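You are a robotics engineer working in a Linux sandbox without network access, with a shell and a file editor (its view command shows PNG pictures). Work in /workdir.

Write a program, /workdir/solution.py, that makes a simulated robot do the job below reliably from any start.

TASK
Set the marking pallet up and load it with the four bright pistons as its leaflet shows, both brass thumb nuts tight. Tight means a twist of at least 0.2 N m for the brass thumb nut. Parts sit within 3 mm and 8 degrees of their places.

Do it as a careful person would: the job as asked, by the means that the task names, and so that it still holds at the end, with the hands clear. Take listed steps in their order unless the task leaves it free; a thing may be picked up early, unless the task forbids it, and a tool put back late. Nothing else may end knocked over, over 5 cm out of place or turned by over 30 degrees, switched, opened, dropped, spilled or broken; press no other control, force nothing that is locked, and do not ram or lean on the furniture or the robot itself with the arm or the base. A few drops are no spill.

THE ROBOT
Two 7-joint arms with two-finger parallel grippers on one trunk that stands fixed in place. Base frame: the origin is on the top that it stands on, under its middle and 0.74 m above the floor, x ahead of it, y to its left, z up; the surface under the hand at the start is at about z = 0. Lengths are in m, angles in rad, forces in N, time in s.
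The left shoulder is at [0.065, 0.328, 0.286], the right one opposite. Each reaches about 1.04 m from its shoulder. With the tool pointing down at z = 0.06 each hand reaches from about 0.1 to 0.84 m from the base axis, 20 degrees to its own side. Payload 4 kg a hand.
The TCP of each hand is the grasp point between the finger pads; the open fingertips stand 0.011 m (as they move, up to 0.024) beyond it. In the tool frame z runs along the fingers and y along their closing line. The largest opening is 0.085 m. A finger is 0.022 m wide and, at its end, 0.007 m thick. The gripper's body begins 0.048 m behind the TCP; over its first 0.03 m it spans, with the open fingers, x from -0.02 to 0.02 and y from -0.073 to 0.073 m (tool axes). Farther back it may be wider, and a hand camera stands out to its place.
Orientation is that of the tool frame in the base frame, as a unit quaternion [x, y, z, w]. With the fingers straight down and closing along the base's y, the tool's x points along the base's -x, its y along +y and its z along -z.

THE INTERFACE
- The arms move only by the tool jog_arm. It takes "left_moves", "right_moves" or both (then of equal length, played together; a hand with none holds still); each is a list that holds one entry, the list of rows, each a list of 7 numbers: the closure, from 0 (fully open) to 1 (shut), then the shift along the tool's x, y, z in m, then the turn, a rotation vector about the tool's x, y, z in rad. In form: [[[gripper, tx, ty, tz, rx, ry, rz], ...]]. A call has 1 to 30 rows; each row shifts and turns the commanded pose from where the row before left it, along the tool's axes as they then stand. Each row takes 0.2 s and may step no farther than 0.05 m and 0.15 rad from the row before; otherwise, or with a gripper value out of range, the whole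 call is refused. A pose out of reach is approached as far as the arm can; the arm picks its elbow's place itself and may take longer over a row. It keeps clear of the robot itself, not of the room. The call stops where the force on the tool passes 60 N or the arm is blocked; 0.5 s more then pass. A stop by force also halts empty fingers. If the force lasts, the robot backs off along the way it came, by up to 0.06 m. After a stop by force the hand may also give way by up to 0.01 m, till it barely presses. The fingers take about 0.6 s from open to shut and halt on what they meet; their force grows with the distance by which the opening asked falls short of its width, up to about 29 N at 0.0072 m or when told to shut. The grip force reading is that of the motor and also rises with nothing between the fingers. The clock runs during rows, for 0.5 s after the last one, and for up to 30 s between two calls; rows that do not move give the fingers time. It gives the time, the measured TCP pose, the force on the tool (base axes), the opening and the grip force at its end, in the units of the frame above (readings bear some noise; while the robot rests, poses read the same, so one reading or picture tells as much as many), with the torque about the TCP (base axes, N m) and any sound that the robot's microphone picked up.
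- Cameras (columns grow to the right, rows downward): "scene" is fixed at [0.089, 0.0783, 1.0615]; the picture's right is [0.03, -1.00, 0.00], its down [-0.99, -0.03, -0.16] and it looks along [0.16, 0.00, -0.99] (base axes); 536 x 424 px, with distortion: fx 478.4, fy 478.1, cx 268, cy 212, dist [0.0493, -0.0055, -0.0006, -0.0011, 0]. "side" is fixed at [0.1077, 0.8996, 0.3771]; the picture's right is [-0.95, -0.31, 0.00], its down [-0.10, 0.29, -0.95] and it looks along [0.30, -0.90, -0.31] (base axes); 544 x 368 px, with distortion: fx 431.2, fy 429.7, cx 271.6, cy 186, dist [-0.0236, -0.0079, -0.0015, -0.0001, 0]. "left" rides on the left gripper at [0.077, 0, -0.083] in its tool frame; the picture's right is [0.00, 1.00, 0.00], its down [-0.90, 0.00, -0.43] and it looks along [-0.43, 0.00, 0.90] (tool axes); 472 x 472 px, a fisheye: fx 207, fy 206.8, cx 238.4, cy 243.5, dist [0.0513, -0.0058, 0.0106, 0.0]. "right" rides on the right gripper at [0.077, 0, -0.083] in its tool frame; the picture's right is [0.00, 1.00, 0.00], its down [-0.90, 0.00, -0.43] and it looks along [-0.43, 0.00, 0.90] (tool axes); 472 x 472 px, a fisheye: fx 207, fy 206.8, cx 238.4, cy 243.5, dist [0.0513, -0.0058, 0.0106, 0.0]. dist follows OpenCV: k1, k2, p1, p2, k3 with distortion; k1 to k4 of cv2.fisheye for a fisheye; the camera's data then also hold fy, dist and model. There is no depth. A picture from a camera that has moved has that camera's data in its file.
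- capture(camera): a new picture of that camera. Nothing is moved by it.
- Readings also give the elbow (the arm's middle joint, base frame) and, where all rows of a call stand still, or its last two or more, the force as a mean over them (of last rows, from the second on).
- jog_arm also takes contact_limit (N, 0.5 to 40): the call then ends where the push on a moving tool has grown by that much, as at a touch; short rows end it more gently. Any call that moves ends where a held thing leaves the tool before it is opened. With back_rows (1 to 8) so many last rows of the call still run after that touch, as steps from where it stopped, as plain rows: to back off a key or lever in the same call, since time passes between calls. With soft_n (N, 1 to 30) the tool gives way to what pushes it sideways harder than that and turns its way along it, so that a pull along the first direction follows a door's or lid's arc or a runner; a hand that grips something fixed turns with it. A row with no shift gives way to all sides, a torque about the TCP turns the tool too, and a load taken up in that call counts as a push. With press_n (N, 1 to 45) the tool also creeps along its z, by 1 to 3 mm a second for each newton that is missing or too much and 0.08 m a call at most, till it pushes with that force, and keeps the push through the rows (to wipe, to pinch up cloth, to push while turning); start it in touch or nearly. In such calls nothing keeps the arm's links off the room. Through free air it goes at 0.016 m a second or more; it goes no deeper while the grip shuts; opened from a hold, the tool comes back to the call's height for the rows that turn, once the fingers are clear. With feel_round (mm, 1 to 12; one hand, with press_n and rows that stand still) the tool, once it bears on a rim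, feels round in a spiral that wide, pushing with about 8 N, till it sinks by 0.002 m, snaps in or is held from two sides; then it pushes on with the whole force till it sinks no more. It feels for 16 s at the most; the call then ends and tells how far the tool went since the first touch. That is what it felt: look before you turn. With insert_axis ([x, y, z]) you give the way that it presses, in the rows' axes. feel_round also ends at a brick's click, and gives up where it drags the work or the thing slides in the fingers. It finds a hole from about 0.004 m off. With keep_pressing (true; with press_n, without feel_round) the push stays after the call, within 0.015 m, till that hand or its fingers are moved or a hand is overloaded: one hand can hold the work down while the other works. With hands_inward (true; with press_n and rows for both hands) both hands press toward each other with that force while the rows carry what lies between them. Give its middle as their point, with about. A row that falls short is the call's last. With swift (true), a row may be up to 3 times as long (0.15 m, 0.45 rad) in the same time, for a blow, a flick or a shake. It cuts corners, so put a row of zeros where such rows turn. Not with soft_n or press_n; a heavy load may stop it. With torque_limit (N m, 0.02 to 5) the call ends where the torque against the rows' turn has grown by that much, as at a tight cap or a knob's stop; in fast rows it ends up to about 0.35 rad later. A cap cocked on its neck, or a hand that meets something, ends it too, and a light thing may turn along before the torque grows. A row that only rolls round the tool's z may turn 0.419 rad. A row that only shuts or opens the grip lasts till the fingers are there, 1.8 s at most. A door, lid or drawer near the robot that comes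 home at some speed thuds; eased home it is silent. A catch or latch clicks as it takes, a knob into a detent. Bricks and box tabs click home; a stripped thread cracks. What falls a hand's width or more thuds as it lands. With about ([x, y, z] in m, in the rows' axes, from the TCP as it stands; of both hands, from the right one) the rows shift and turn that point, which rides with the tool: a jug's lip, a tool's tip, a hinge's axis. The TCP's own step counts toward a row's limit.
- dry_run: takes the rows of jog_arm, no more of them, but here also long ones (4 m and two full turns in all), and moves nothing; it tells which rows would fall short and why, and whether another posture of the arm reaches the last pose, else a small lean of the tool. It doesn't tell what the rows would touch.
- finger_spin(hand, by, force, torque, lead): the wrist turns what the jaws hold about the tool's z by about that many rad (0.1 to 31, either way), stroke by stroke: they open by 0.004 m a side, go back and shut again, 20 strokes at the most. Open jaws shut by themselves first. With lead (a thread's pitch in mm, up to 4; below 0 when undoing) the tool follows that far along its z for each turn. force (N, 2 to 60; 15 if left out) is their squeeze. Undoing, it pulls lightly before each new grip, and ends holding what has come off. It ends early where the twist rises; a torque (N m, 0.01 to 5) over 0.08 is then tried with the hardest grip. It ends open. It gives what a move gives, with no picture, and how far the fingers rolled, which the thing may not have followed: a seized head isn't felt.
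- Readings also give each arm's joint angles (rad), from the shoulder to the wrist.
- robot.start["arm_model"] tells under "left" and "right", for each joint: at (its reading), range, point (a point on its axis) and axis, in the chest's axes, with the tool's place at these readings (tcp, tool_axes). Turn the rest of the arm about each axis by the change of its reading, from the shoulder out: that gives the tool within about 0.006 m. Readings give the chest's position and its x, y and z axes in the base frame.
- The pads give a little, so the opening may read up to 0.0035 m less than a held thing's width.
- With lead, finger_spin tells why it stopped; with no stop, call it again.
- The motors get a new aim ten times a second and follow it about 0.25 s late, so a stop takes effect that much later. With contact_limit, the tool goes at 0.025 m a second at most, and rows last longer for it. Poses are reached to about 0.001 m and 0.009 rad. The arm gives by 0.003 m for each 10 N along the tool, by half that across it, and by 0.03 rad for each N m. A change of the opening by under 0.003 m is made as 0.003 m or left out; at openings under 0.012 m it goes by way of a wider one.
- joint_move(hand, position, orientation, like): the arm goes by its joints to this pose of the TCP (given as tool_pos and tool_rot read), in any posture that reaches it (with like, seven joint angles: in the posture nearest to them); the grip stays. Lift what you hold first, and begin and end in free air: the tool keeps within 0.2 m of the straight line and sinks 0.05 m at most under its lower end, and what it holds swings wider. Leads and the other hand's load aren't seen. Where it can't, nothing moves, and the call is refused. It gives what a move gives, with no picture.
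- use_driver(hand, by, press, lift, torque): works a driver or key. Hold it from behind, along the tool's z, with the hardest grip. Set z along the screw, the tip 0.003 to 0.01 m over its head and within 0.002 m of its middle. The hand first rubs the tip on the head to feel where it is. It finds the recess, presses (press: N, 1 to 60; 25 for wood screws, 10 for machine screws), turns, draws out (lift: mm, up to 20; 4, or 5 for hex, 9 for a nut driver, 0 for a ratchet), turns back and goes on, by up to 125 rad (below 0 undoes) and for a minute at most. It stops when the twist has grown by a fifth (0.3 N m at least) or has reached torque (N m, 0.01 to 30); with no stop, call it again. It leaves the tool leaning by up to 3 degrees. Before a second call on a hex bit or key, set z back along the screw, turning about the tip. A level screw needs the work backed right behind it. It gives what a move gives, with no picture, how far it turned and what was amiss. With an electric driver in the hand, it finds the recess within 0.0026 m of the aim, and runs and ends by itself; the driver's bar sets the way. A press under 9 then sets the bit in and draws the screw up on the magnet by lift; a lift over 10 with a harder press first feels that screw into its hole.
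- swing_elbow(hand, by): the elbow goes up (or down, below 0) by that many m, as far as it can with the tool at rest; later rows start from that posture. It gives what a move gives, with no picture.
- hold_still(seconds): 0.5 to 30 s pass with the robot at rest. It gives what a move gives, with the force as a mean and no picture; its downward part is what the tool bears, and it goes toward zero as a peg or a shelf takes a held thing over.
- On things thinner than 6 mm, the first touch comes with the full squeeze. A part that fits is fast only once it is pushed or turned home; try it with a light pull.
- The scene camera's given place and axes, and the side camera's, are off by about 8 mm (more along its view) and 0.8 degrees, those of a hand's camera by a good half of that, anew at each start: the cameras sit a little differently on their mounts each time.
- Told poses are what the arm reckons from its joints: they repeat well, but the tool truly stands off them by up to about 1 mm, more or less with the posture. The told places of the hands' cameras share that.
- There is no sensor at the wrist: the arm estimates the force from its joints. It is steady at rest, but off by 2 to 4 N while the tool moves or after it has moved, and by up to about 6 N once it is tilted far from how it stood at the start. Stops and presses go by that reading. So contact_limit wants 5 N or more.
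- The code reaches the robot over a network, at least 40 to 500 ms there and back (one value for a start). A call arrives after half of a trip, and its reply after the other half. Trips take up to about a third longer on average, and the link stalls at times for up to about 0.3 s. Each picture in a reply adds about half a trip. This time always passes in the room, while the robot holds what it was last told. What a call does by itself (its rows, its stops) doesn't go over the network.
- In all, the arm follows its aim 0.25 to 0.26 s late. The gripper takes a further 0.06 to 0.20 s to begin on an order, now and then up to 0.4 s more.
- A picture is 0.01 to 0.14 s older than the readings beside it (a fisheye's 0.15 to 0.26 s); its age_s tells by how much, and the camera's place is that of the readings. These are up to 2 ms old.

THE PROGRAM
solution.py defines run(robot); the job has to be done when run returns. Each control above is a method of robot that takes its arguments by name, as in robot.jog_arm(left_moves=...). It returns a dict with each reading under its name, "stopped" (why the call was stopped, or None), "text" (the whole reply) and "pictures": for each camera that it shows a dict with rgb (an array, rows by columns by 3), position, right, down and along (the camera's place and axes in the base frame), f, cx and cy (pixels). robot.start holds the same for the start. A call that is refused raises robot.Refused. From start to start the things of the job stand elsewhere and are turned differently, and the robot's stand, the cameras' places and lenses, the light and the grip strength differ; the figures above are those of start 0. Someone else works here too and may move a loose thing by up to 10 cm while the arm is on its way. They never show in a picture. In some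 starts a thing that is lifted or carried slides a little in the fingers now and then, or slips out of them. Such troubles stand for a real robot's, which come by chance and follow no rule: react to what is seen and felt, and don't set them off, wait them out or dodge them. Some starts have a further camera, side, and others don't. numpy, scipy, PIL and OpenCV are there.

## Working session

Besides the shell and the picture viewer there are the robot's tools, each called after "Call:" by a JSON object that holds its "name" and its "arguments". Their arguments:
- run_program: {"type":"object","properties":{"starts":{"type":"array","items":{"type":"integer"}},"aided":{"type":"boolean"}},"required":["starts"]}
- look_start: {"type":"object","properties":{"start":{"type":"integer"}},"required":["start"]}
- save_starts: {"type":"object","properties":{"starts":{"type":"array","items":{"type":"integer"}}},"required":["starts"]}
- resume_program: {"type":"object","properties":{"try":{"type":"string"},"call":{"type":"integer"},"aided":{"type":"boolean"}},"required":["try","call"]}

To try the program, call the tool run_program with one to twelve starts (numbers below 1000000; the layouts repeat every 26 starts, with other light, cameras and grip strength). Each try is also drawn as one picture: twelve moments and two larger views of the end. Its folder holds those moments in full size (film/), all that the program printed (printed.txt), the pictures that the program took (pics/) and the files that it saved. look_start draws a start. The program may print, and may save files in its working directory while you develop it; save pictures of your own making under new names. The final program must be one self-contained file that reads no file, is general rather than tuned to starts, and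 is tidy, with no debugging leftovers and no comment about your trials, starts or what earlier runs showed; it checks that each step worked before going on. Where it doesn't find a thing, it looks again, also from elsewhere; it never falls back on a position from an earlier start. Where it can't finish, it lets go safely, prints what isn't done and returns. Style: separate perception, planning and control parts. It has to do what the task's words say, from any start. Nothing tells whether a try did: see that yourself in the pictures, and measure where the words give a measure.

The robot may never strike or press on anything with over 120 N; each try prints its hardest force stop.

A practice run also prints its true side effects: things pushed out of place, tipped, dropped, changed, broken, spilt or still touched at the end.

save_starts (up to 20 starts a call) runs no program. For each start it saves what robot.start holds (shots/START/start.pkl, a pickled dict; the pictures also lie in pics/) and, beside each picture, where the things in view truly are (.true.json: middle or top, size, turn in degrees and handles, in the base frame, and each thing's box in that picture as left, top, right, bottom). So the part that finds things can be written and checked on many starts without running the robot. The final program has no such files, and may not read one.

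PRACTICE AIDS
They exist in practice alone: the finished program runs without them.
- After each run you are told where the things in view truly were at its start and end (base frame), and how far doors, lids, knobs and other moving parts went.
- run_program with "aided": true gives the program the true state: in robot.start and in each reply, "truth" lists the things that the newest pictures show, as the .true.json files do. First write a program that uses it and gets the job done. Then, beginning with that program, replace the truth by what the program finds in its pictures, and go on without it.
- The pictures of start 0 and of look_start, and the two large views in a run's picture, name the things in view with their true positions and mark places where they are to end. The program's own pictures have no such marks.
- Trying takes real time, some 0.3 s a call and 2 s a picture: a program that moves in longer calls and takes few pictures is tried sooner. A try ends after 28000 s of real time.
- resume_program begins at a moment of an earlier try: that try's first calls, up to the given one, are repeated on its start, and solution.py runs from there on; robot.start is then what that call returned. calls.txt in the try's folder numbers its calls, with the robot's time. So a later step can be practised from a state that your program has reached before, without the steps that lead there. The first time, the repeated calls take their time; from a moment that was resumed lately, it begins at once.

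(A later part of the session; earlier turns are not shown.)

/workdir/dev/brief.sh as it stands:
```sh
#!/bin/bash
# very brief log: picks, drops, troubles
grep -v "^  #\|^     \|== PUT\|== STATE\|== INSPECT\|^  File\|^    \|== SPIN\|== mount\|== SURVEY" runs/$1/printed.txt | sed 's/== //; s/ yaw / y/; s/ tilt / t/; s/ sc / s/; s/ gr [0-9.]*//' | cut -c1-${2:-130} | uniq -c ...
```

```bash
cd /workdir && cat src/80_handler.py src/90_job.py
```

```text
# ======================================================================================
# Control: taking and putting parts
# ======================================================================================


class Handler:
    """Takes parts and puts them down, and checks each move by sight and by feel."""

    def __init__(self, scout):
        self.scout, self.rig, self.scene = scout, scout.rig, scout.scene
        self.shunned = []

    # ---- where a part can go ----

    def place_targets(self, part):
        """The open places for a part on which no other part lies."""
        kind, strays = part.kind, joined(other.solid for other in self.scene.strays() if other is not part)
        targets = [place_target(kind, self.scene.pallet, goal) for goal in self.scene.open_goals(kind)]
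        return [t for t in targets if strays.distance(apply(t.frames[0], kind.model.hull)).min() > 0]

    def bench_targets(self, part, stance):
        spots = spare_spots(self.scene, part, [arm.chain for arm in self.rig.arms], self.rig.stand)
        return bench_targets(part.kind, spots, stance)

    def stopovers(self, part, stance, onward):
        """Ways of putting a part on the bench in a stance, by the cost of going on to one of some targets."""
        targets = self.bench_targets(part, stance)
        if np.isclose(stance[2, 2], math.cos(math.radians(TIPPING))):
            return [Target(target.frames, cost=3 * REGRASP) for target in targets]
        for arm in self.rig.arms if targets else ():
            planner, extra = self.scout.planner(arm, part), REGRASP + ARM_CHANGE * (arm is not self.scout.arm)
            grasps = planner.grasps_for(Part(part.kind, targets[0].frames[0], STEADY), onward)
            for target in targets:
                station = planner.picking(Part(part.kind, target.frames[0], STEADY), onward, grasps,
                                          limit=min(target.cost, min(t.cost for t in targets) + AWKWARD) - extra)
                target.cost = station.cost + extra if station else target.cost
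        return sorted(targets, key=lambda target: target.cost)

    def best_way(self, part, targets, best=None):
        """The cost, arm and grasp that bring a part to one of some targets, unless a better way is known."""
        for arm in sorted(self.rig.arms, key=lambda arm: arm is not self.scout.arm) if targets else ():
            extra = ARM_CHANGE * (arm is not self.scout.arm)
            station = self.scout.planner(arm, part).picking(
                part, targets, reachable_grasps(part), self.shunned, best[0] - extra if best else np.inf)
            best = (station.cost + extra, arm, station, targets) if station else best
        return best

    def choose(self, part):
        """How to take a part: to its place if that can well be done, else to where it can be gripped anew.

        A fallen part may have to be put down several times: in the open, and then more nearly upright.
        A fallen piston is always stood up first, so that its bore can be found.
        """
        targets = self.place_targets(part)
        way = None if part.fallen and part.kind in PISTONS else self.best_way(part, targets)
        for i, stance in enumerate(stances(part) if targets else ()):
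            if not way or way[0] > (UNTRIED if i else AWKWARD):
                stopovers = self.stopovers(part, stance, targets)
                way, targets = self.best_way(part, stopovers, way), targets + stopovers[:16]
        if not way:
            self.scene.parts.remove(part)
            self.scene.expect_change(self.scene.pallet[:3, 3], part.kind)
            self.scout.look_at(part.middle, 0.17)
            raise Trouble(f"found no way to bring the {part.kind.name} to its place")
        return way[1:]

    # ---- taking ----

    def track(self, arm, part, planned, station, at_hand=False):
        """Looks at a part again, and gives the station's pose moved along with it.

        Between the fingers it can be hard to make out; unless it shows elsewhere, they are left to feel for it.
        """
        kind = planned.kind
        self.scene.update(self.rig.look(arm), part, FAIR if at_hand else np.inf)
        if at_hand and part not in self.scene.parts and self.scene.missing(kind):
            self.scene.parts.append(part)
        if part.goal is not None:
            raise Trouble(f"the {kind.name} is in its place already")
        distance, angle = kind.mismatch(part.frame, planned.frame, kind.is_round and part.fallen)
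        if part not in self.scene.parts or part.kind is not kind or distance > 0.007 or angle > 0.3:
            self.scene.expect_change(planned.middle, kind)
            raise Trouble(f"the {kind.name} is not where it was seen")
        return kind.twin(part.frame, planned.frame, kind.is_round) @ inverse(planned.frame) @ station.tool

    def grip(self, arm, part, planned, station, tool):
        """Brings the fingers round a part and shuts them."""
        kind, grip = part.kind, station.grip
        stopped = arm.jog(tool, step=0.005, pause=1, contact_limit=9)
        if stopped and gap(arm.tool, tool)[0] > 0.003:
            raise Trouble(f"the fingers met something on their way to the {kind.name}")
        tool = self.track(arm, part, planned, station, at_hand=True)
        if gap(tool, arm.aim)[0] > MM or gap(tool, arm.aim)[1] > 0.03:
            arm.jog(tool, step=0.003, contact_limit=9)
        hold = squared(grip, inverse(arm.tool) @ part.frame)
        arm.set_opening(0)
        if abs(arm.opening - grip.width) > 0.004:
            self.scene.expect_change(part.middle, kind)
            part.since = self.scene.epoch
            arm.set_opening(max(arm.opening, grip.width) + PLAY)
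            raise Trouble(f"the fingers did not shut on the {kind.name}")
        self.scene.parts.remove(part)
        arm.kind, arm.grip, arm.hold = kind, grip, hold

    def take(self, part):
        """Takes a part and lifts it; gives the targets at which it can be put."""
        planned = copy.copy(part)
        arm, station, targets = self.choose(part)
        self.scout.employ(arm)
        self.shunned.append(station.tool)
        self.scout.go(arm, station.entry)
        arm.set_opening(self.scout.planner(arm, part).widest_opening(station.grip.width, station.tool))
        tool = self.track(arm, part, planned, station)
        if not part.trusted:
            raise Trouble(f"what was taken for a {part.kind.name} does not look like one from near")
        hover = tool @ pose(-HOVER * Z)
        arm.jog(hover)
        try:
            self.grip(arm, part, planned, station, tool)
        except Trouble:
            arm.jog(hover)
            raise
        self.shunned.clear()
        lift = max(least_lift(arm.kind), carry_lift(arm.kind, part.frame))
        if arm.chain.refine(arm.posture, shifted(arm.aim, (lift + 0.02) * Z), 8)[1] > MM:
            lift = least_lift(arm.kind)
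        arm.rise(lift, step=0.015)
        self.scout.check_load(arm)
        return targets

    # ---- putting ----

    def measure_hold(self, arm):
        """Looks at the held part and the pallet in one picture."""
        self.scout.check_load(arm)
        view = self.rig.look(arm)
        fit = self.scene.find_held(view, arm.kind, arm.grip, arm.tool, arm.hold)
        if fit.support > 0.4:
            arm.hold = fit.frame
        view.blockers += arm.load().moved(arm.tool).grown(MM)
        self.scene.follow_pallet(view)
        return view

    def seat_pose(self, arm, station):
        """The tool's pose that has the held part at its target."""
        frame = station.tool @ station.hold
        if station.target.goal is not None:
            frame = arm.kind.twin(self.scene.pallet @ station.target.goal, frame)
        return frame @ inverse(arm.hold)

    def descend(self, arm, seat):
        """Lets the held part straight down till it bears; gives how far over its seat that is."""
        arm.rise(seat[2, 3] - 0.002 - arm.aim[2, 3], step=0.003, contact_limit=8)
        self.scout.check_load(arm)
        return arm.tool[2, 3] - seat[2, 3]

    def lower(self, arm, seat):
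        """Lets the held part down, feeling for the way in where it catches; tells whether it got near enough.

        The mask plate can catch on the studs' shoulders just over its place, so less slack lets it off at first.
        """
        arm.jog(shifted(seat, (arm.kind.entry - arm.kind.proud + 0.002) * Z))
        for attempt in range(3):
            if attempt:
                arm.feel_for_hole(10, 0.003)
            slack = 0.0025 if arm.kind in PISTONS else 0.0015 if arm.kind is MASK and attempt < 2 else 0.005
            if self.descend(arm, seat) < slack:
                return True
        return False

    def peck(self, arm, seat, rim, offset, axes):
        """Lets the held pin down at the likeliest spot still untried, till its tip is past a rim.

        The rim's height and the offset round which the spots lie, along some axes, count from the seat.
        """
        spots = np.array(list(itertools.product(np.linspace(-4, 4, 21) * MM, repeat=len(axes)))) @ axes
        odds, height = np.exp(-0.5 * (norm(spots) / 0.0015) ** 2), arm.tool[2, 3] - seat[2, 3]
        for _ in range(4 * len(axes) + 1):
            if height > rim - 0.003:
                hover = min(height + 0.002, rim + 0.007)
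                arm.jog(shifted(seat, offset + spots[np.argmax(odds)] + hover * Z), step=0.003)
                height = self.descend(arm, seat)
                odds *= ramp(norm((offset + spots - (arm.tool - seat)[:3, 3])[:, :2]), 0.001, 0.003)
        return height <= rim - 0.003

    def thread_pin(self, arm, seat, goal):
        """Finds the hole in the tab, then swings the tab till the pin finds the pallet's hole too.

        Feeling round under load would swing the pin between the pads, so it is lifted between tries.
        """
        offset = self.scene.tab_offset(goal)
        offset *= norm(offset) > 0.8 * MM
        if not self.peck(arm, seat, PIN.entry, offset, [X, Y]):
            return False
        over_hole = (arm.aim - seat)[:3, 3] * [1, 1, 0] - offset
        return (self.peck(arm, seat, PIN.entry - TAB_HEIGHT * MM, over_hole, [self.scene.pallet[:3, 0]])
                and (arm.tool[2, 3] - seat[2, 3] < 0.003 or self.descend(arm, seat) < 0.005))

    def insert(self, arm, station):
        """Lines the held part up over its target by sight and lets it down; tells whether it got there."""
        kind, goal = arm.kind, station.target.goal
        entry = 0.0 if goal is None else kind.entry
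        seat = self.seat_pose(arm, station)
        arm.jog(shifted(seat, (arm.aim[2, 3] - seat[2, 3]) * Z))
        arm.jog(shifted(seat, (entry + 0.007) * Z), step=0.005, pause=1, contact_limit=12)
        view = self.measure_hold(arm)
        seat = self.seat_pose(arm, station)
        if gap(arm.tool, shifted(seat, (entry + 0.007) * Z))[0] > 0.012:
            return False
        if goal is None:
            return self.descend(arm, shifted(seat, -0.004 * Z)) < 0.012
        if kind is PIN:
            self.scene.follow_tab(view, goal)
            return self.thread_pin(arm, seat, goal)
        return self.lower(arm, shifted(seat, kind.proud * Z))

    def bring(self, arm, targets):
        """Carries the held part to one of some targets; gives the station if it's ready to be let go there."""
        shunned = []
        for _ in range(4):
            station = targets and self.scout.planner(arm).placing(arm.kind, arm.grip, arm.hold, targets, shunned)
            if not station:
                break
            if not self.scout.reach(arm, station.entry):
                shunned.append(station.tool)
                continue
            arm.play([np.zeros(6)])
            self.measure_hold(arm)
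            seat = self.seat_pose(arm, station)
            targets = [t if t.goal is None else place_target(arm.kind, self.scene.pallet, t.goal) for t in targets]
            if gap(seat, station.tool)[0] > 0.02 or gap(seat, station.tool)[1] > 0.2:
                continue
            height = arm.aim[2, 3]
            if self.insert(arm, station):
                return station
            arm.rise(max(0.0, height - arm.aim[2, 3]), step=0.012)
            targets = [t for t in targets if t.goal is not None or not t.shares_spot(station.target)]
        return None

    def draw_back(self, arm, width):
        """Opens the fingers, lifts them clear and gives a picture of what they held."""
        arm.set_opening(max(arm.opening, width + PLAY))
        arm.rise(0.05, step=0.012, pause=1)
        return self.rig.look(arm)

    def let_go(self, arm, station):
        """Releases the held part, and looks whether it stays where it was put."""
        scene, kind, goal, frame = self.scene, arm.kind, station.target.goal, arm.tool @ arm.hold
        if goal is not None:
            frame = shifted(kind.twin(scene.pallet @ goal, frame, kind.symmetry == 1), kind.proud * Z)
        arm.kind = None
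        view = self.draw_back(arm, arm.grip.width)
        part = scene.find_seated(view, kind, frame)
        scene.parts.append(part)
        if kind is PIN and goal is not None:
            scene.follow_tab(view, goal)
        scene.notice_seated(part)
        if part.goal is not None or part.score > SURE and scene.stud_under(part) is not None:
            scene.follow_pallet(view)
        else:
            scene.expect_change(frame[:3, 3], kind)
            scene.update(view, part)
        arm.rise(max(0.0, arm.chain.tool(station.entry)[2, 3] - arm.aim[2, 3]))

    def put(self, targets):
        """Puts the held part at one of some targets, or failing that on the bench."""
        arm = self.scout.arm
        station = self.bring(arm, targets)
        if station is None:
            self.put_aside(arm)
        else:
            self.let_go(arm, station)

    def put_aside(self, arm):
        """Puts the held part on a free spot of the bench, or failing that right where it is."""
        part = Part(arm.kind, arm.tool @ arm.hold, LEANING)
        tries = (self.bring(arm, self.bench_targets(part, stance)) for stance in stances(part))
        station = next(filter(None, tries), None)
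        if station is None:
            arm.rise(-apply(arm.tool, arm.balls()[:, :3])[:, 2].min(), step=0.004, contact_limit=8)
            station = Station(arm.tool, arm.posture, 0.0, Target(None), arm.grip, arm.hold)
        self.let_go(arm, station)

    # ---- the thumb nuts ----

    def felt_twist(self, arm):
        """Turns a nut a little with the hardest grip; its twist is what the wrist loses on letting go."""
        arm.set_opening(0)
        arm.jog(arm.aim @ flat_pose(0, 0, 0, 0.1))
        gripped = arm.torque[2]
        arm.set_opening(NUT.width + PLAY)
        return gripped - arm.torque[2]

    def screw_down(self, arm, tool):
        """Spins a nut down its stud and tightens it; tells whether it is felt to be tight.

        A leaning hand wanders off the nut as it spins, so it is set back on it more often.
        """
        stint = 15.0 if np.pi - tilt_of(tool) < 0.02 else 5.0
        for spun in np.arange(0, 80, stint):
            height = max(NUT.proud - spun / (2 * np.pi) * THREAD_PITCH * MM, MM)
            aim = shifted(tool @ flat_pose(0, 0, 0, yaw_of(inverse(tool) @ arm.aim)), height * Z)
            arm.set_opening(NUT.width + 2 * PLAY)
            if arm.jog(aim, step=0.005, contact_limit=9) and gap(arm.tool, aim)[0] > 0.004:
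                return False
            if arm.spin(stint, 1.6 * TIGHT, THREAD_PITCH):
                arm.make_room_to_roll(0.9)
                twists = []
                while len(twists) < 8 and max(twists, default=0) < 1.25 * TIGHT:
                    twists.append(self.felt_twist(arm))
                if max(twists) > TIGHT:
                    return True
        return False

    def tighten(self, nut):
        """Tightens a nut that sits on its stud; it counts once it is felt to be tight and seen to be down."""
        scene, seat = self.scene, self.scene.pallet @ self.scene.stud_under(nut)
        ways = [(arm, self.scout.planner(arm, nut).spinning(seat)) for arm in self.rig.arms]
        arm, station = min(((arm, station) for arm, station in ways if station), default=(None, None),
                           key=lambda way: way[1].cost + ARM_CHANGE * (way[0] is not self.scout.arm))
        if station is None:
            raise Trouble("found no way to turn the thumb nut")
        self.scout.employ(arm)
        self.scout.go(arm, station.entry)
        tight = self.screw_down(arm, station.tool)
        view = self.draw_back(arm, NUT.width + PLAY)
        seen = scene.find_seated(view, NUT, seat, nut)
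        if tight:
            scene.claim_goal(seen)
        if seen.goal is None:
            scene.expect_change(seat[:3, 3], NUT)
            scene.update(view, nut)
            raise Trouble("a thumb nut is not tight yet")
        vars(nut).update(vars(seen))
# ======================================================================================
# Control: the job
# ======================================================================================


class Job:
    """Works through the leaflet's steps in their order."""

    def __init__(self, robot):
        self.scout = Scout(robot)
        self.handler, self.scene = Handler(self.scout), self.scout.scene

    def find(self, kind):
        """The loose parts of a kind, the surest first; looks round where something may have changed."""
        scene, scout = self.scene, self.scout
        changed, scene.changed = scene.changed, None
        if changed is not None and norm(changed[:2] - scene.pallet[:2, 3]) < 0.2:
            scout.inspect()
        if scene.missing(kind):
            scene.ground.searched[:] = False
            if changed is not None:
                scout.look_at(changed, 0.22)
            scout.search([kind], scene.middle() if changed is None else changed)
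        parts = [part for part in scene.loose(kind) if part.trusted or part.score > LIKELY and not part.fallen]
        return sorted(parts, key=lambda part: (not part.trusted, part not in scene.strays(), -part.score))

    def advance(self, kind):
        """Brings one more part of a kind to its place, or nearer to it."""
        parts = self.find(kind)
        if self.scene.next_kind() is not kind:
            return
        if not parts:
            raise Trouble(f"found no {kind.name}")
        part = parts[0]
        if kind in PISTONS:
            self.scout.find_bore(part)
        if self.scene.stud_under(part) is not None:
            self.handler.tighten(part)
        elif part in self.scene.loose(kind):
            self.handler.put(self.handler.take(part))

    def work(self):
        """Each step gets some spare tries, and the pallet is inspected before the next one begins."""
        tries = {kind: 12 + 2 * len(kind.goals) for kind in STEPS}
        while (kind := self.scene.next_kind()) and tries[kind]:
            tries[kind] -= 1
            try:
                self.advance(kind)
                if not self.scene.open_goals(kind):
                    self.scout.inspect()
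            except Trouble as trouble:
                print(trouble)
                self.free_hands()

    def free_hands(self):
        for arm in self.scout.rig.arms:
            if arm.kind:
                with contextlib.suppress(Trouble):
                    self.handler.put_aside(arm)

    def finish(self):
        """Lets go, takes the hands away and reports."""
        self.free_hands()
        for arm in self.scout.rig.arms:
            if arm.rest is not None:
                with contextlib.suppress(Trouble):
                    self.scout.park(arm)
        undone = [f"{len(goals)} x {kind.name}" for kind in STEPS if (goals := self.scene.open_goals(kind))]
        print("Not done: " + ", ".join(undone) if undone else "The pallet is set up and loaded; both nuts are tight.")


def run(robot):
    job = Job(robot)
    try:
        job.scout.survey()
        job.work()
    except Trouble as trouble:
        print(trouble)
    job.finish()
```

```bash
cd /workdir && cat src/65_planner.py src/75_scout.py
```

```text
# ======================================================================================
# Planning: grasps and viewpoints
# ======================================================================================

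YAWS = np.radians(np.arange(0, 360, 15))
CARRY_HEIGHT, HOVER = 0.12, 0.07
PLAY, LEAST_ROOM = 0.009, 0.0012
REGRASP, ARM_CHANGE, AWKWARD, UNTRIED = 2.0, 3.0, 8.0, 40.0
LEVELLEST = math.radians(100)    # the least angle between the fingers and straight up


def lean_cost(angle):
    return 0.5 * (angle / math.radians(25)) ** 2 + 5 * ramp(np.degrees(angle), 61, 80)


@dataclass(eq=False)
class Grasp:
    """A pose of the tool in a part's axes."""

    cost: float
    grip: Grip
    tool: np.ndarray


def pad_fits(grip, pitch):
    """The grasps at one pitch in which the pads cover a good part of a grip's faces."""
    across = np.linspace(-1, 1, 9) * min(grip.length / 2, 0.45 * PAD_WIDTH)
    face, below = (np.stack(np.broadcast_arrays(across[:, None], 0, heights), axis=-1).reshape(-1, 3)
                   for heights in (np.linspace(-0.5, 0.5, 12) * grip.height,
                                   -grip.height / 2 - np.linspace(0.6, 8, 6) * MM))
    tip, matrix = fingertip(grip.width), turn(Y, math.radians(pitch)) @ TOOL_DOWN
    asides, depths = (v.ravel() for v in np.meshgrid([0, -3.5, 3.5, -7, 7, -10, 10], np.r_[-2:5:0.5, 5:14]))
    tools = pose((np.outer(depths * MM - tip, Z) - np.outer(asides * MM, X)) @ matrix.T, matrix)
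    covered, too_low = (np.mean((np.abs(p[..., 0]) < PAD_WIDTH / 2) & (p[..., 2] < tip), axis=1)
                        for p in (apply(inverse(tools), points) for points in (face, below)))
    good = (covered > (0.2 if grip.length and abs(pitch) > 30 else 0.42)) & ((too_low == 0) | (abs(pitch) >= 90))
    costs = grip.cost + 2.5 * (1 - covered) + 3.3 * ramp(covered, 0.42, 0.2) + 0.012 * asides ** 2 - 0.002 * depths
    return [Grasp(cost, grip, grip.frame @ tool) for cost, tool in zip(costs[good], tools[good])]


@functools.lru_cache(maxsize=None)
def grasps_of(kind):
    """For each grip and pitch, the grasps that keep the hand clear of the part itself, the best first."""
    own, found = Space(None, kind.model.solid + kind.model.solid.moved(flat_pose(0, 0, 0, np.pi))), []
    for grip in kind.grips:
        for pitch in sorted({sign * pitch for pitch in grip.pitches for sign in (-1, 1)} - {-180}):
            grasps = sorted(pad_fits(grip, pitch), key=lambda grasp: grasp.cost)
            if grasps:
                room = own.hand_room(np.array([grasp.tool for grasp in grasps]), hand_balls(grip.width + PLAY, 0))
                found.append(list(itertools.compress(grasps, room > LEAST_ROOM)))
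    return [grasps for grasps in found if grasps]


def approaches(part, grip):
    """Turns of a grasp about the part's axis, skews that the fingers take out as they shut, and costs."""
    kind, frame = part.kind, part.frame
    yaws, rolls = YAWS if kind.is_round else YAWS[::12], [0.0]
    if kind.is_round and 0.2 < tilt_of(frame) < 2.9:
        yaws = yaws + math.atan2(frame[2, 1], frame[2, 0])
    elif not kind.symmetry:
        yaws = yaws - yaw_of(frame)
    elif kind in SPIGOTS and grip is kind.grips[0] and apply(frame, kind.model.hull)[:, 2].min() < 5 * MM:
        rolls = np.radians([0, -7, 7, -14, 14])
    yaws, rolls = (v.ravel() for v in np.meshgrid(yaws, rolls))
    bore_hidden = np.abs(np.cos(yaws)) * (kind in PISTONS and not part.fallen)
    return (pose(matrix=turn(Z, yaws)), pose(grip.centre) @ pose(matrix=turn(X, rolls)) @ pose(-grip.centre),
            1.5 * bore_hidden + 50 * rolls ** 2)


def reachable_grasps(part):
    """For each grip and pitch, some unlike grasps that come from above and stay over what the part rests on."""
    floor, found = max(apply(part.frame, part.kind.model.hull)[:, 2].min() - 2 * MM, LEAST_ROOM), []
    for grasps in grasps_of(part.kind):
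        spins, skews, _ = approaches(part, grasps[0].grip)
        tools = part.frame @ skews @ spins @ np.array([grasp.tool for grasp in grasps])[:, None]
        body = hand_balls(grasps[0].grip.width + PLAY, 0)
        tips = apply(tools, body[body[:, 3] == 0, :3])[..., 2].min(axis=-1)
        chosen = []
        for grasp in itertools.compress(grasps, ((tips > floor) & (tilt_of(tools) > LEVELLEST)).any(axis=1)):
            if all(norm((grasp.tool - other.tool)[:3, 3]) > 2.4 * MM for other in chosen):
                chosen.append(grasp)
        found.append(chosen)
    return found


def squared(grip, hold):
    """How a part sits in the tool's axes once the pads have turned and centred it."""
    across = grip.frame[:3, 1] * (hold[1, :3] @ grip.frame[:3, 1]) if grip.length else hold[1, :3] * [1, 1, 0]
    centre = apply(hold, grip.centre)
    return shifted(turned(hold, swing(hold[:3, :3] @ unit(across), Y), centre), -centre[1] * Y)


def aversion(tools, shunned):
    """The cost of poses that are much like some that did not work."""
    costs = np.zeros(len(tools))
    for tool in shunned:
        alike = np.sum(tools[:, :3, :3] * tool[:3, :3], axis=(1, 2)) > 1 + 2 * math.cos(0.4)
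        costs += 5.0 * (alike & (norm(tools[:, :3, 3] - tool[:3, 3]) < 0.02))
    return costs


def shallowness(part, grip, tools):
    """The cost of pads that hardly reach below the middle of a round part that lies on its side."""
    if grip.length or abs(part.frame[2, 2]) > 0.7:
        return 0.0
    corners = apply(tools, [(side * PAD_WIDTH / 2, 0, fingertip(grip.width)) for side in (-1, 1)])
    return 8 * ramp(apply(part.frame, grip.centre)[2] - corners[..., 2].min(axis=-1), 0.003, 0.0005)


def least_lift(kind):
    return max(kind.entry + 0.008, 0.03)


def carry_lift(kind, frame):
    """How far a part in this pose has to rise to be carried."""
    return max(CARRY_HEIGHT - apply(frame, kind.model.hull)[:, 2].min(), 0.04)


@dataclass
class Target:
    """Poses that all put a part at one of its places, or on the bench with the cost of going on from there."""

    frames: np.ndarray
    goal: np.ndarray = None
    cost: float = 0.0

    def shares_spot(self, other):
        return norm((self.frames[0] - other.frames[0])[:2, 3]) < 0.05

    def tools(self, kind, holds):
        """The tool's poses for each hold; where a round part's turn doesn't matter, it isn't heeded."""
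        if kind.is_round and (self.goal is None or not kind.symmetry):
            across = np.where(np.abs(holds[:, 1, 2:3]) < 0.7, holds[:, 1], holds[:, 0])
            holds = holds @ pose(matrix=turn(Z, -np.arctan2(across[:, 0], across[:, 1])))
        return self.frames @ inverse(holds)[:, None]


def place_target(kind, pallet, goal):
    yaws = np.arange(kind.symmetry) * 2 * np.pi / kind.symmetry if kind.symmetry else YAWS
    return Target(pallet @ goal @ pose(matrix=turn(Z, yaws)), goal)


def stances(part):
    """The turns in which a part may be put on the bench: ever less upright, and at last as it lies."""
    kind, tilt = part.kind, tilt_of(part.frame)
    tilts = [0] + [lower for lower in (TIPPING, 90) if lower in kind.falls and (lower < 90 or tilt > 2)]
    turns = [turn(Y if kind.is_round else -X, math.radians(lower)) for lower in tilts]
    return turns + [turn(Y, tilt) if kind.is_round else part.frame[:3, :3]]


def bench_targets(kind, spots, tipped):
    """The different ways of putting a part, turned like this, at some spots of the bench.

    A lying pin is let go just over the bench, for it lies too low for leaning fingers.
    """
    if kind.is_round and abs(tipped[2, 2]) > 0.99:
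        ways = [turn(Z, YAWS) @ tipped]
    else:
        twins = turn(Z, YAWS[::12] if kind.symmetry != 1 else YAWS[:1])
        ways = [turn(Z, yaw) @ tipped @ twins for yaw in YAWS[:24 // kind.symmetry if tipped[2, 2] == 1 else 24:3]]
    height = -(kind.model.hull @ tipped[2]).min() + 0.006 * (kind is PIN and abs(tipped[2, 2]) < 0.1)
    return [Target(pose(spot + height * Z - turns @ kind.model.middle * [1, 1, 0], turns), cost=UNTRIED)
            for spot in spots for turns in ways]


@dataclass
class Station:
    """A pose of the tool at a part, the posture from which it gets there, and the part in the tool's axes."""

    tool: np.ndarray
    entry: np.ndarray
    cost: float
    target: Target
    grip: Grip
    hold: np.ndarray


class Planner:
    """Chooses how one arm takes, puts and views things."""

    def __init__(self, chain, solid, posture):
        self.space, self.posture = Space(chain, solid), posture

    def stations(self, width, tools, entries, *onward):
        """Costs of working at these poses, and the postures at their entries."""
        costs, postures = np.full(len(tools), np.inf), np.zeros((len(tools), 7))
        body, tilts = hand_balls(width + PLAY, 0), tilt_of(tools)
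        lowest = apply(tools, body[body[:, 3] > 0.01, :3])[..., 2].min(axis=-1)
        todo = np.nonzero((lowest > 0.01) & (tilts > LEVELLEST))[0]
        room = self.space.hand_room(tools[todo], body) if len(todo) else np.zeros(0)
        todo, room = todo[room > LEAST_ROOM], room[room > LEAST_ROOM]
        if len(todo):
            cost, _, postures[todo], *_ = self.space.postures(*(poses[todo] for poses in (tools, entries, *onward)))
            todo, room, cost = (values[np.isfinite(cost)] for values in (todo, room, cost))
        if len(todo):
            ends = np.array([poses[todo] for poses in (entries, *onward)])
            free = self.space.hand_room(ends, hand_balls(width + PLAY, 0.012)).min(axis=0)
            for share in (0.15, 0.35, 0.65):
                room = np.minimum(room, self.space.hand_room(ends + (1 - share) * (tools[todo] - ends), body).min(axis=0))
            cost += lean_cost(np.pi - tilts[todo]) + ramp(room, 0.008, 0) + ramp(free, SIGHT, 0)
            costs[todo] = np.where((free > 0) & (room > LEAST_ROOM), cost, np.inf)
        return costs, postures

    def drops(self, kind, grip, holds, targets):
        """For each hold and each pose of some targets: the cost, the tool's pose, the entry and the target."""
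        tools = np.concatenate([target.tools(kind, holds) for target in targets], axis=1)
        owners = [target for target in targets for _ in target.frames]
        lifts = np.concatenate([[carry_lift(kind, t.frames[0]) * Z] * len(t.frames) for t in targets])
        costs, postures = self.stations(grip.width, tools.reshape(-1, 4, 4), shifted(tools, lifts).reshape(-1, 4, 4))
        costs = costs.reshape(tools.shape[:2]) + [target.cost for target in owners]
        return costs, tools, postures.reshape(*costs.shape, 7), owners

    def placing(self, kind, grip, hold, targets, shunned=()):
        """The best way to put a part, held in this pose of the tool's axes, at one of some targets."""
        (costs,), (tools,), (postures,), owners = self.drops(kind, grip, hold[None], targets)
        costs += 0.5 * travel(postures, self.posture) + aversion(tools, shunned)
        i = np.argmin(costs)
        return Station(tools[i], postures[i], costs[i], owners[i], grip, hold) if np.isfinite(costs[i]) else None

    def grasps_for(self, part, targets):
        """The best two grasps of each grip and pitch with which a part can be put at one of some targets."""
        kind = part.kind
        spins = pose(matrix=turn(Z, YAWS[:1] if not kind.symmetry else YAWS[:12] if kind.is_round else YAWS[::12]))

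        def serves(grasp):
            return np.isfinite(self.drops(kind, grasp.grip, inverse(spins @ grasp.tool), targets)[0]).any()

        return [list(itertools.islice(filter(serves, grasps[:5]), 2)) for grasps in reachable_grasps(part)]

    def picking(self, part, targets, grasps, shunned=(), limit=np.inf):
        """The best way to take a part so that it can then be put at one of some targets."""
        kind, best = part.kind, None
        ways_in = {grip: approaches(part, grip) for grip in kind.grips}
        tilts = tilt_of(np.array([part.frame] + [target.frames[0] for target in targets]))
        options = []
        for grasp in itertools.chain(*grasps):
            leans = np.abs(np.pi - tilt_of(grasp.tool) - tilts)
            leaning = np.where(leans < np.pi - LEVELLEST + 0.25, lean_cost(leans), np.inf)
            options.append((grasp.cost + leaning[0] + leaning[1:] + [t.cost + 0.3 for t in targets], grasp))
        for least, grasp in sorted(options, key=lambda option: option[0].min()):
            hopeful = list(itertools.compress(targets, least < limit))
            if not hopeful:
                break
            spins, skews, extra = ways_in[grasp.grip]
            tools = part.frame @ skews @ spins @ grasp.tool
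            costs, postures = self.stations(grasp.grip.width, tools, tools @ pose(-HOVER * Z),
                                            shifted(tools, least_lift(kind) * Z))
            costs += grasp.cost + extra + 0.3 * travel(postures, self.posture) + 3 * tools[:, 2, 1] ** 2
            costs += aversion(tools, shunned) + shallowness(part, grasp.grip, tools)
            usable = [i for i in np.argsort(costs)[:48 // len(hopeful[0].frames)] if costs[i] < limit]
            if usable:
                holds = inverse(spins[usable] @ grasp.tool)
                totals, _, ends, owners = self.drops(kind, grasp.grip, holds, hopeful)
                totals += costs[usable, None] + 0.3 * travel(postures[usable, None], ends)
                i, j = np.unravel_index(np.argmin(totals), totals.shape)
                if totals[i, j] < limit:
                    limit = totals[i, j]
                    best = Station(tools[usable[i]], postures[usable[i]], limit, owners[j], grasp.grip, holds[i])
        return best

    def spinning(self, seat):
        """The best pose from which to spin a nut down to its seat: the most upright one."""
        grasp = min(itertools.chain(*grasps_of(NUT)), key=lambda grasp: grasp.cost - tilt_of(grasp.tool))
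        rim = pose(grasp.grip.centre)
        for lean in np.radians([0, 2, 4, 6, 8, 11]):
            leans = turn(Z, YAWS[::3]) @ turn(X, lean) @ turn(Z, -YAWS[::3]) if lean else np.eye(3)[None]
            turns = pose(matrix=leans[:, None] @ turn(Z, YAWS[::2])).reshape(-1, 4, 4)
            tools = seat @ rim @ turns @ inverse(rim) @ grasp.tool
            costs, postures = self.stations(NUT.width, tools, shifted(tools, 0.05 * Z))
            costs += 20 * lean + travel(postures, self.posture)
            if np.isfinite(costs.min()):
                i = np.argmin(costs)
                return Station(tools[i], postures[i], costs[i], None, grasp.grip, inverse(tools[i]) @ seat)
        return None

    def widest_opening(self, width, tool):
        """How far the fingers can be opened round a part without meeting its neighbours."""
        for play in (0.026, 0.02, 0.014):
            if self.space.hand_room(tool, hand_balls(width + play, 0)) > 0.004:
                return width + play
        return width + PLAY

    def vantage(self, point, distance, yaw=None, pitch=0.0, bearing=(0.0, 0.0)):
        """A posture that shows a point, near a wished yaw and pitch of the tool and at a bearing in its x and y."""
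        yaws, pitches, scales = (v.ravel() for v in np.meshgrid(
            YAWS, np.radians([0, -15, 15, -30, 30, -45, 45]), [1, 1.3]))
        matrices = turn(Z, yaws) @ turn(Y, pitches) @ TOOL_DOWN
        eyes = point - matrices @ unit([*np.tan(bearing), 1]) * (distance * scales)[:, None]
        tools = pose(eyes - matrices @ HAND_CAMERA, matrices)
        wishes = 6 * (pitches - pitch) ** 2 + 3 * (scales - 1) + (0 if yaw is None else 2 * wrap(yaws - yaw) ** 2)
        wishes += 20 * np.maximum(0, self.space.chain.shoulder[0] + 0.08 - tools[:, 0, 3])
        wishes[self.space.hand_room(tools, hand_balls(FULL_OPENING, 0.014)) < ROUTE_MARGIN] = np.inf
        order = [i for i in np.argsort(wishes) if np.isfinite(wishes[i])
                 and self.space.solid.entry(eyes[i], point) > 1 - 0.07 / distance]
        for chunk in np.array_split(order, len(order) // 48 + 1):
            if len(chunk):
                costs, postures = self.space.postures(tools[chunk])
                costs += wishes[chunk] + 0.8 * travel(postures, self.posture)
                if np.isfinite(costs.min()):
                    return postures[np.argmin(costs)]
        return None


def rest_posture(chain, solid):
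    """A posture that holds an arm high and out to its own side."""
    bearings = math.copysign(1, chain.shoulder[1]) * np.radians([50, 35, 65, 20, 0])
    postures = (RAISED + [(bearing, lean, 0, 0, 0, 0, 0) for lean in (0, 0.2) for bearing in bearings]) * chain.sense
    room = Space(chain, solid).room(postures, hand_balls(FULL_OPENING, 0.014))
    return postures[np.argmax(np.minimum(room, 0.025))]


def spare_spots(scene, part, chains, stand):
    """Free places on the bench, within easy reach, where a part can be stood to be gripped anew."""
    cells, vacant = scene.ground.bare_spots()
    things = scene.obstacles(part)[1:]
    room = np.minimum(things.distance(cells + 0.01 * Z), things.distance(cells + 0.1 * Z) - 0.03)
    reach = np.min([np.abs(norm((cells - chain.shoulder)[:, :2]) - 0.45) for chain in chains], axis=0)
    girth = norm(part.kind.model.hull[:, :2]).max()
    costs = 40 * np.maximum(0, girth + 0.045 - room) + 30 * reach ** 2 + norm(cells - scene.pallet[:3, 3])
    costs += 8 * np.maximum(0, 0.25 - stand.distance(cells + 0.05 * Z)) + 1.5 * ~vacant
    costs[room < girth + 0.008] = np.inf
    spots = []
    while len(spots) < 4 and np.isfinite(costs.min(initial=np.inf)):
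        cell = cells[np.argmin(costs)]
        spots.append(cell)
        costs[norm(cells - cell) < 0.1] = np.inf
    return spots
# ======================================================================================
# Control: getting about and looking
# ======================================================================================

CALIBRATION_VIEWS = ((0.36, 0, 0, (0, 0)), (0.25, -70, 0, (0, 22)), (0.19, -150, 0, (-12, 0)),
                     (0.25, 0, -15, (10, 0)), (0.25, 70, 0, (0, -22)))
INSPECTION_VIEWS = ((0.24, 0, 0, (0, 24)), (0.24, 0, 0, (0, -24)))
PLAIN_BORE = 0.6


class Scout:
    """Takes the arms through free space, and keeps the scene up to date from their cameras."""

    def __init__(self, robot):
        self.rig, self.scene = Rig(robot), Scene()
        self.cameras = list(robot.start["pictures"])
        self.first_views = [self.rig.view(picture) for picture in robot.start["pictures"].values()]
        self.arm = None

    def planner(self, arm, but=None):
        other = self.rig.other(arm)
        solid = self.scene.obstacles(but) + self.rig.stand + other.solid(other.rest)
        return Planner(arm.chain, solid, arm.posture)

    def reach(self, arm, posture):
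        """Takes an arm to a posture by a free route; tells whether it got there."""
        for _ in range(3):
            solid = self.scene.obstacles() + self.rig.stand + self.rig.other(arm).solid()
            route = Space(arm.chain, solid).route(arm.posture, posture, arm.balls())
            if route is not None and arm.follow(route):
                return True
            self.check_load(arm)
            if arm.tool[2, 3] < 2 * CARRY_HEIGHT:
                arm.rise(0.03, step=0.005, contact_limit=12)
            elif route is None:
                break
        return False

    def go(self, arm, posture):
        if not self.reach(arm, posture):
            raise Trouble("found no way for the arm")
        self.check_load(arm)

    def check_load(self, arm):
        if arm.has_lost_load():
            kind, arm.kind = arm.kind, None
            self.scene.expect_change(arm.tool[:3, 3], kind)
            raise Trouble(f"the {kind.name} slipped out of the fingers")

    def park(self, arm):
        if travel(arm.posture, arm.rest) > 0.1:
            self.go(arm, arm.rest)

    def employ(self, arm):
        """Clears the way for one arm, and measures its camera if that is still to do."""
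        self.park(self.rig.other(arm))
        if arm.mount is None:
            self.calibrate(arm)
        self.arm = arm

    def view_from(self, arm, point, distance, **wishes):
        """A picture of a point, or None if the arm can't get where it would show it."""
        posture = self.planner(arm).vantage(point, distance, **wishes)
        if posture is None or not self.reach(arm, posture):
            return None
        arm.set_opening(FULL_OPENING)
        return self.rig.look(arm)

    def look_at(self, point, distance, focus=None, **wishes):
        view = self.view_from(self.arm, point, distance, **wishes)
        if view:
            self.scene.update(view, focus if focus and self.scene.in_sight(view, focus) else None)

    def find_bore(self, piston):
        """Looks at a standing piston from the sides, first where its pin bore seems to be, till that shows plainly."""
        facing = self.arm.facing(piston.middle)
        for side in facing + np.radians([45, -45, 90, 0, 70]):
            if piston.bore >= PLAIN_BORE or piston.fallen or piston not in self.scene.parts:
                return
            side = yaw_of(piston.frame) + np.pi / 2 if piston.bore > 0 else side
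            turns = {sign: wrap(side - sign * math.radians(70) - facing, np.pi) for sign in (-1, 1)}
            sign = min(turns, key=lambda sign: abs(turns[sign]))
            self.look_at(piston.middle, 0.2, piston, yaw=facing + turns[sign], bearing=np.radians([-20, sign * 45]))

    def pallet_views(self, arm, layout, offset=0.0):
        """Pictures of the pallet from distances, yaws, pitches and bearings; yaw 0 faces away from the arm."""
        centre = self.scene.pallet[:3, 3]
        views = [self.view_from(arm, centre, distance, yaw=arm.facing(centre) + offset + math.radians(yaw),
                                pitch=math.radians(pitch), bearing=np.radians(bearing))
                 for distance, yaw, pitch, bearing in layout]
        return [view for view in views if view]

    def calibrate(self, arm):
        """Measures a hand's camera on the pallet, and the pallet with it."""
        scene = self.scene
        for offset in (0.0, 0.5, -0.5):
            views = self.pallet_views(arm, CALIBRATION_VIEWS, offset)
            if len(views) < 3:
                continue
            pallet = scene.pallet if scene.views else levelled(find_pallet(views[0]).frame)
            mount, fit = calibrate([(view, view.blockers + scene.solids()) for view in views], pallet)
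            if fit.support > 0.7:
                break
        else:
            raise Trouble(f"the {arm.side} hand's camera could not be measured")
        arm.mount = mount
        scene.set_pallet(fit.frame)
        for view in views:
            view.trust = 1
        if not scene.views:
            scene.read_layout(self.first_views + views)
        for view in views:
            scene.update(view)

    def find_layout(self):
        """Finds the pallet; where the arms may hide it, they are drawn up and aside for another look."""
        self.scene.read_layout(self.first_views)
        for _ in range(2):
            if self.scene.pallet is None:
                for arm in self.rig.arms:
                    arm.jog(shifted(arm.aim, [0, math.copysign(0.1, arm.chain.shoulder[1]), 0.04]), contact_limit=12)
                self.first_views = [self.rig.capture(camera) for camera in self.cameras]
                self.scene.read_layout(self.first_views)
        if self.scene.pallet is None:
            raise Trouble("found no pallet")

    def survey(self):
        """Finds the pallet, the kit board and all the parts."""
        scene = self.scene
        self.find_layout()
        for arm in self.rig.arms:
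            arm.rest = rest_posture(arm.chain, scene.obstacles() + self.rig.stand)
        self.employ(min(self.rig.arms, key=lambda arm: -arm.chain.shoulder[1] * scene.middle()[1]))
        if scene.kit is not None:
            for along in (0.1, -0.06):
                self.look_at(scene.kit[:3, 3] + along * X, 0.26)
        self.search(STEPS, scene.middle())

    def search(self, kinds, near):
        """Follows hints and looks over the bench, from a point outward, till none of some kinds is missing."""
        scene, spots, checked = self.scene, self.scene.ground.spots, []
        wanted = (scene.obstacles()[1:].distance(spots + 0.03 * Z) > 0) & (self.rig.stand.distance(spots) > 0.01)
        wanted &= (spots[..., 1] < scene.bench_end) & (spots[..., 1] > scene.bench_end - 0.9)
        while missing := [kind for kind in kinds if scene.missing(kind)]:
            hints = [hint for hint in scene.hints(missing, near) if all(norm(hint[0] - p) > 0.04 for p in checked)]
            if hints:
                point, part = hints[0]
                checked.append(point)
                self.look_at(point, 0.17, part)
            elif (spot := scene.ground.next_search(wanted, near)) is not None:
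                self.look_at(spot, 0.27)
            else:
                return

    def inspect(self):
        """Looks at the pallet from two sides, and checks that what was seated still is."""
        square = wrap(yaw_of(self.scene.pallet) + np.pi / 2 - self.arm.facing(self.scene.pallet[:3, 3]), np.pi)
        views = self.pallet_views(self.arm, INSPECTION_VIEWS, square)
        for view in views:
            self.scene.follow_pallet(view)
        self.scene.check_seated(views)
        for view in views:
            self.scene.update(view)
```

```bash
cd /workdir && bash dev/brief.sh 034_start100 220 | tail -n 150
```

```text
PICK blue spigot (326.0 262.7 20.0) y-0.3 t0.0 s0.82 S left cost 0.6 pitch 0 grip 0 goal 1.7s
PICK blue spigot (202.5 366.2 12.2) y-21.1 t28.4 s0.80 L left cost 6.2 pitch 50 grip 0 goal 3.0s
the blue spigot slipped out of the fingers
PICK blue spigot (139.4 347.0 18.7) y39.1 t21.6 s0.73 L left cost 3.8 pitch 22 grip 0 goal 3.9s
the blue spigot is not where it was seen
PICK blue spigot (140.9 345.0 25.7) y-163.9 t159.3 s0.87 L left cost 50.7 pitch 155 grip 8 STAGE159 45.7s
PICK blue spigot (212.6 117.2 19.3) y-10.0 t21.7 s0.67 L left cost 1.3 pitch 0 grip 0 goal 0.4s
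PICK blue spigot (81.8 -164.2 17.1) y-61.4 t40.2 s0.71 L left cost 2.9 pitch 0 grip 0 goal 1.6s
PICK blue spigot (10.1 -170.4 23.9) y0.0 t180.0 s0.83 S left cost 31.9 pitch 180 grip 8 STAGE180 58.2s
PICK blue spigot (9.8 -169.2 24.1) y-177.8 t179.2 s0.83 L left cost 22.7 pitch 110 grip 10 STAGE60 25.4s
found no way for the arm
PICK blue spigot (9.8 -169.2 24.1) y-177.8 t179.2 s0.83 L left cost 26.3 pitch 135 grip 10 STAGE60 44.4s
found no way for the arm
PICK blue spigot (9.8 -169.2 24.1) y-177.8 t179.2 s0.83 L left cost 27.7 pitch 110 grip 10 STAGE60 53.5s
found no way for the arm
PICK blue spigot (9.8 -169.2 24.1) y-177.8 t179.2 s0.83 L left cost 31.2 pitch 135 grip 10 STAGE60 50.6s
found no way for the arm
PICK blue spigot (9.8 -169.2 24.1) y-177.8 t179.2 s0.83 L left cost 32.7 pitch 110 grip 10 STAGE60 48.1s
found no way for the arm
PICK blue spigot (9.8 -169.2 24.1) y-177.8 t179.2 s0.83 L left cost 36.2 pitch 135 grip 10 STAGE60 50.1s
found no way for the arm
PICK blue spigot (9.8 -169.2 24.1) y-177.8 t179.2 s0.83 L left cost 37.7 pitch 110 grip 10 STAGE60 50.2s
found no way for the arm
PICK blue spigot (9.8 -169.2 24.1) y-177.8 t179.2 s0.83 L left cost 32.9 pitch 155 grip 11 STAGE179 62.2s
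found no way for the arm
PICK blue spigot (9.8 -169.2 24.1) y-177.8 t179.2 s0.83 L left cost 32.9 pitch 155 grip 11 STAGE179 65.6s
found no way for the arm
Not done: 1 x blue spigot, 2 x red spigot, 4 x index pin, 2 x wide piston, 2 x narrow piston, 1 x key, 2 x spacer sleeve, 1 x mask plate, 2 x thumb nut
real 1259 s cpu 649 s calls 473
```

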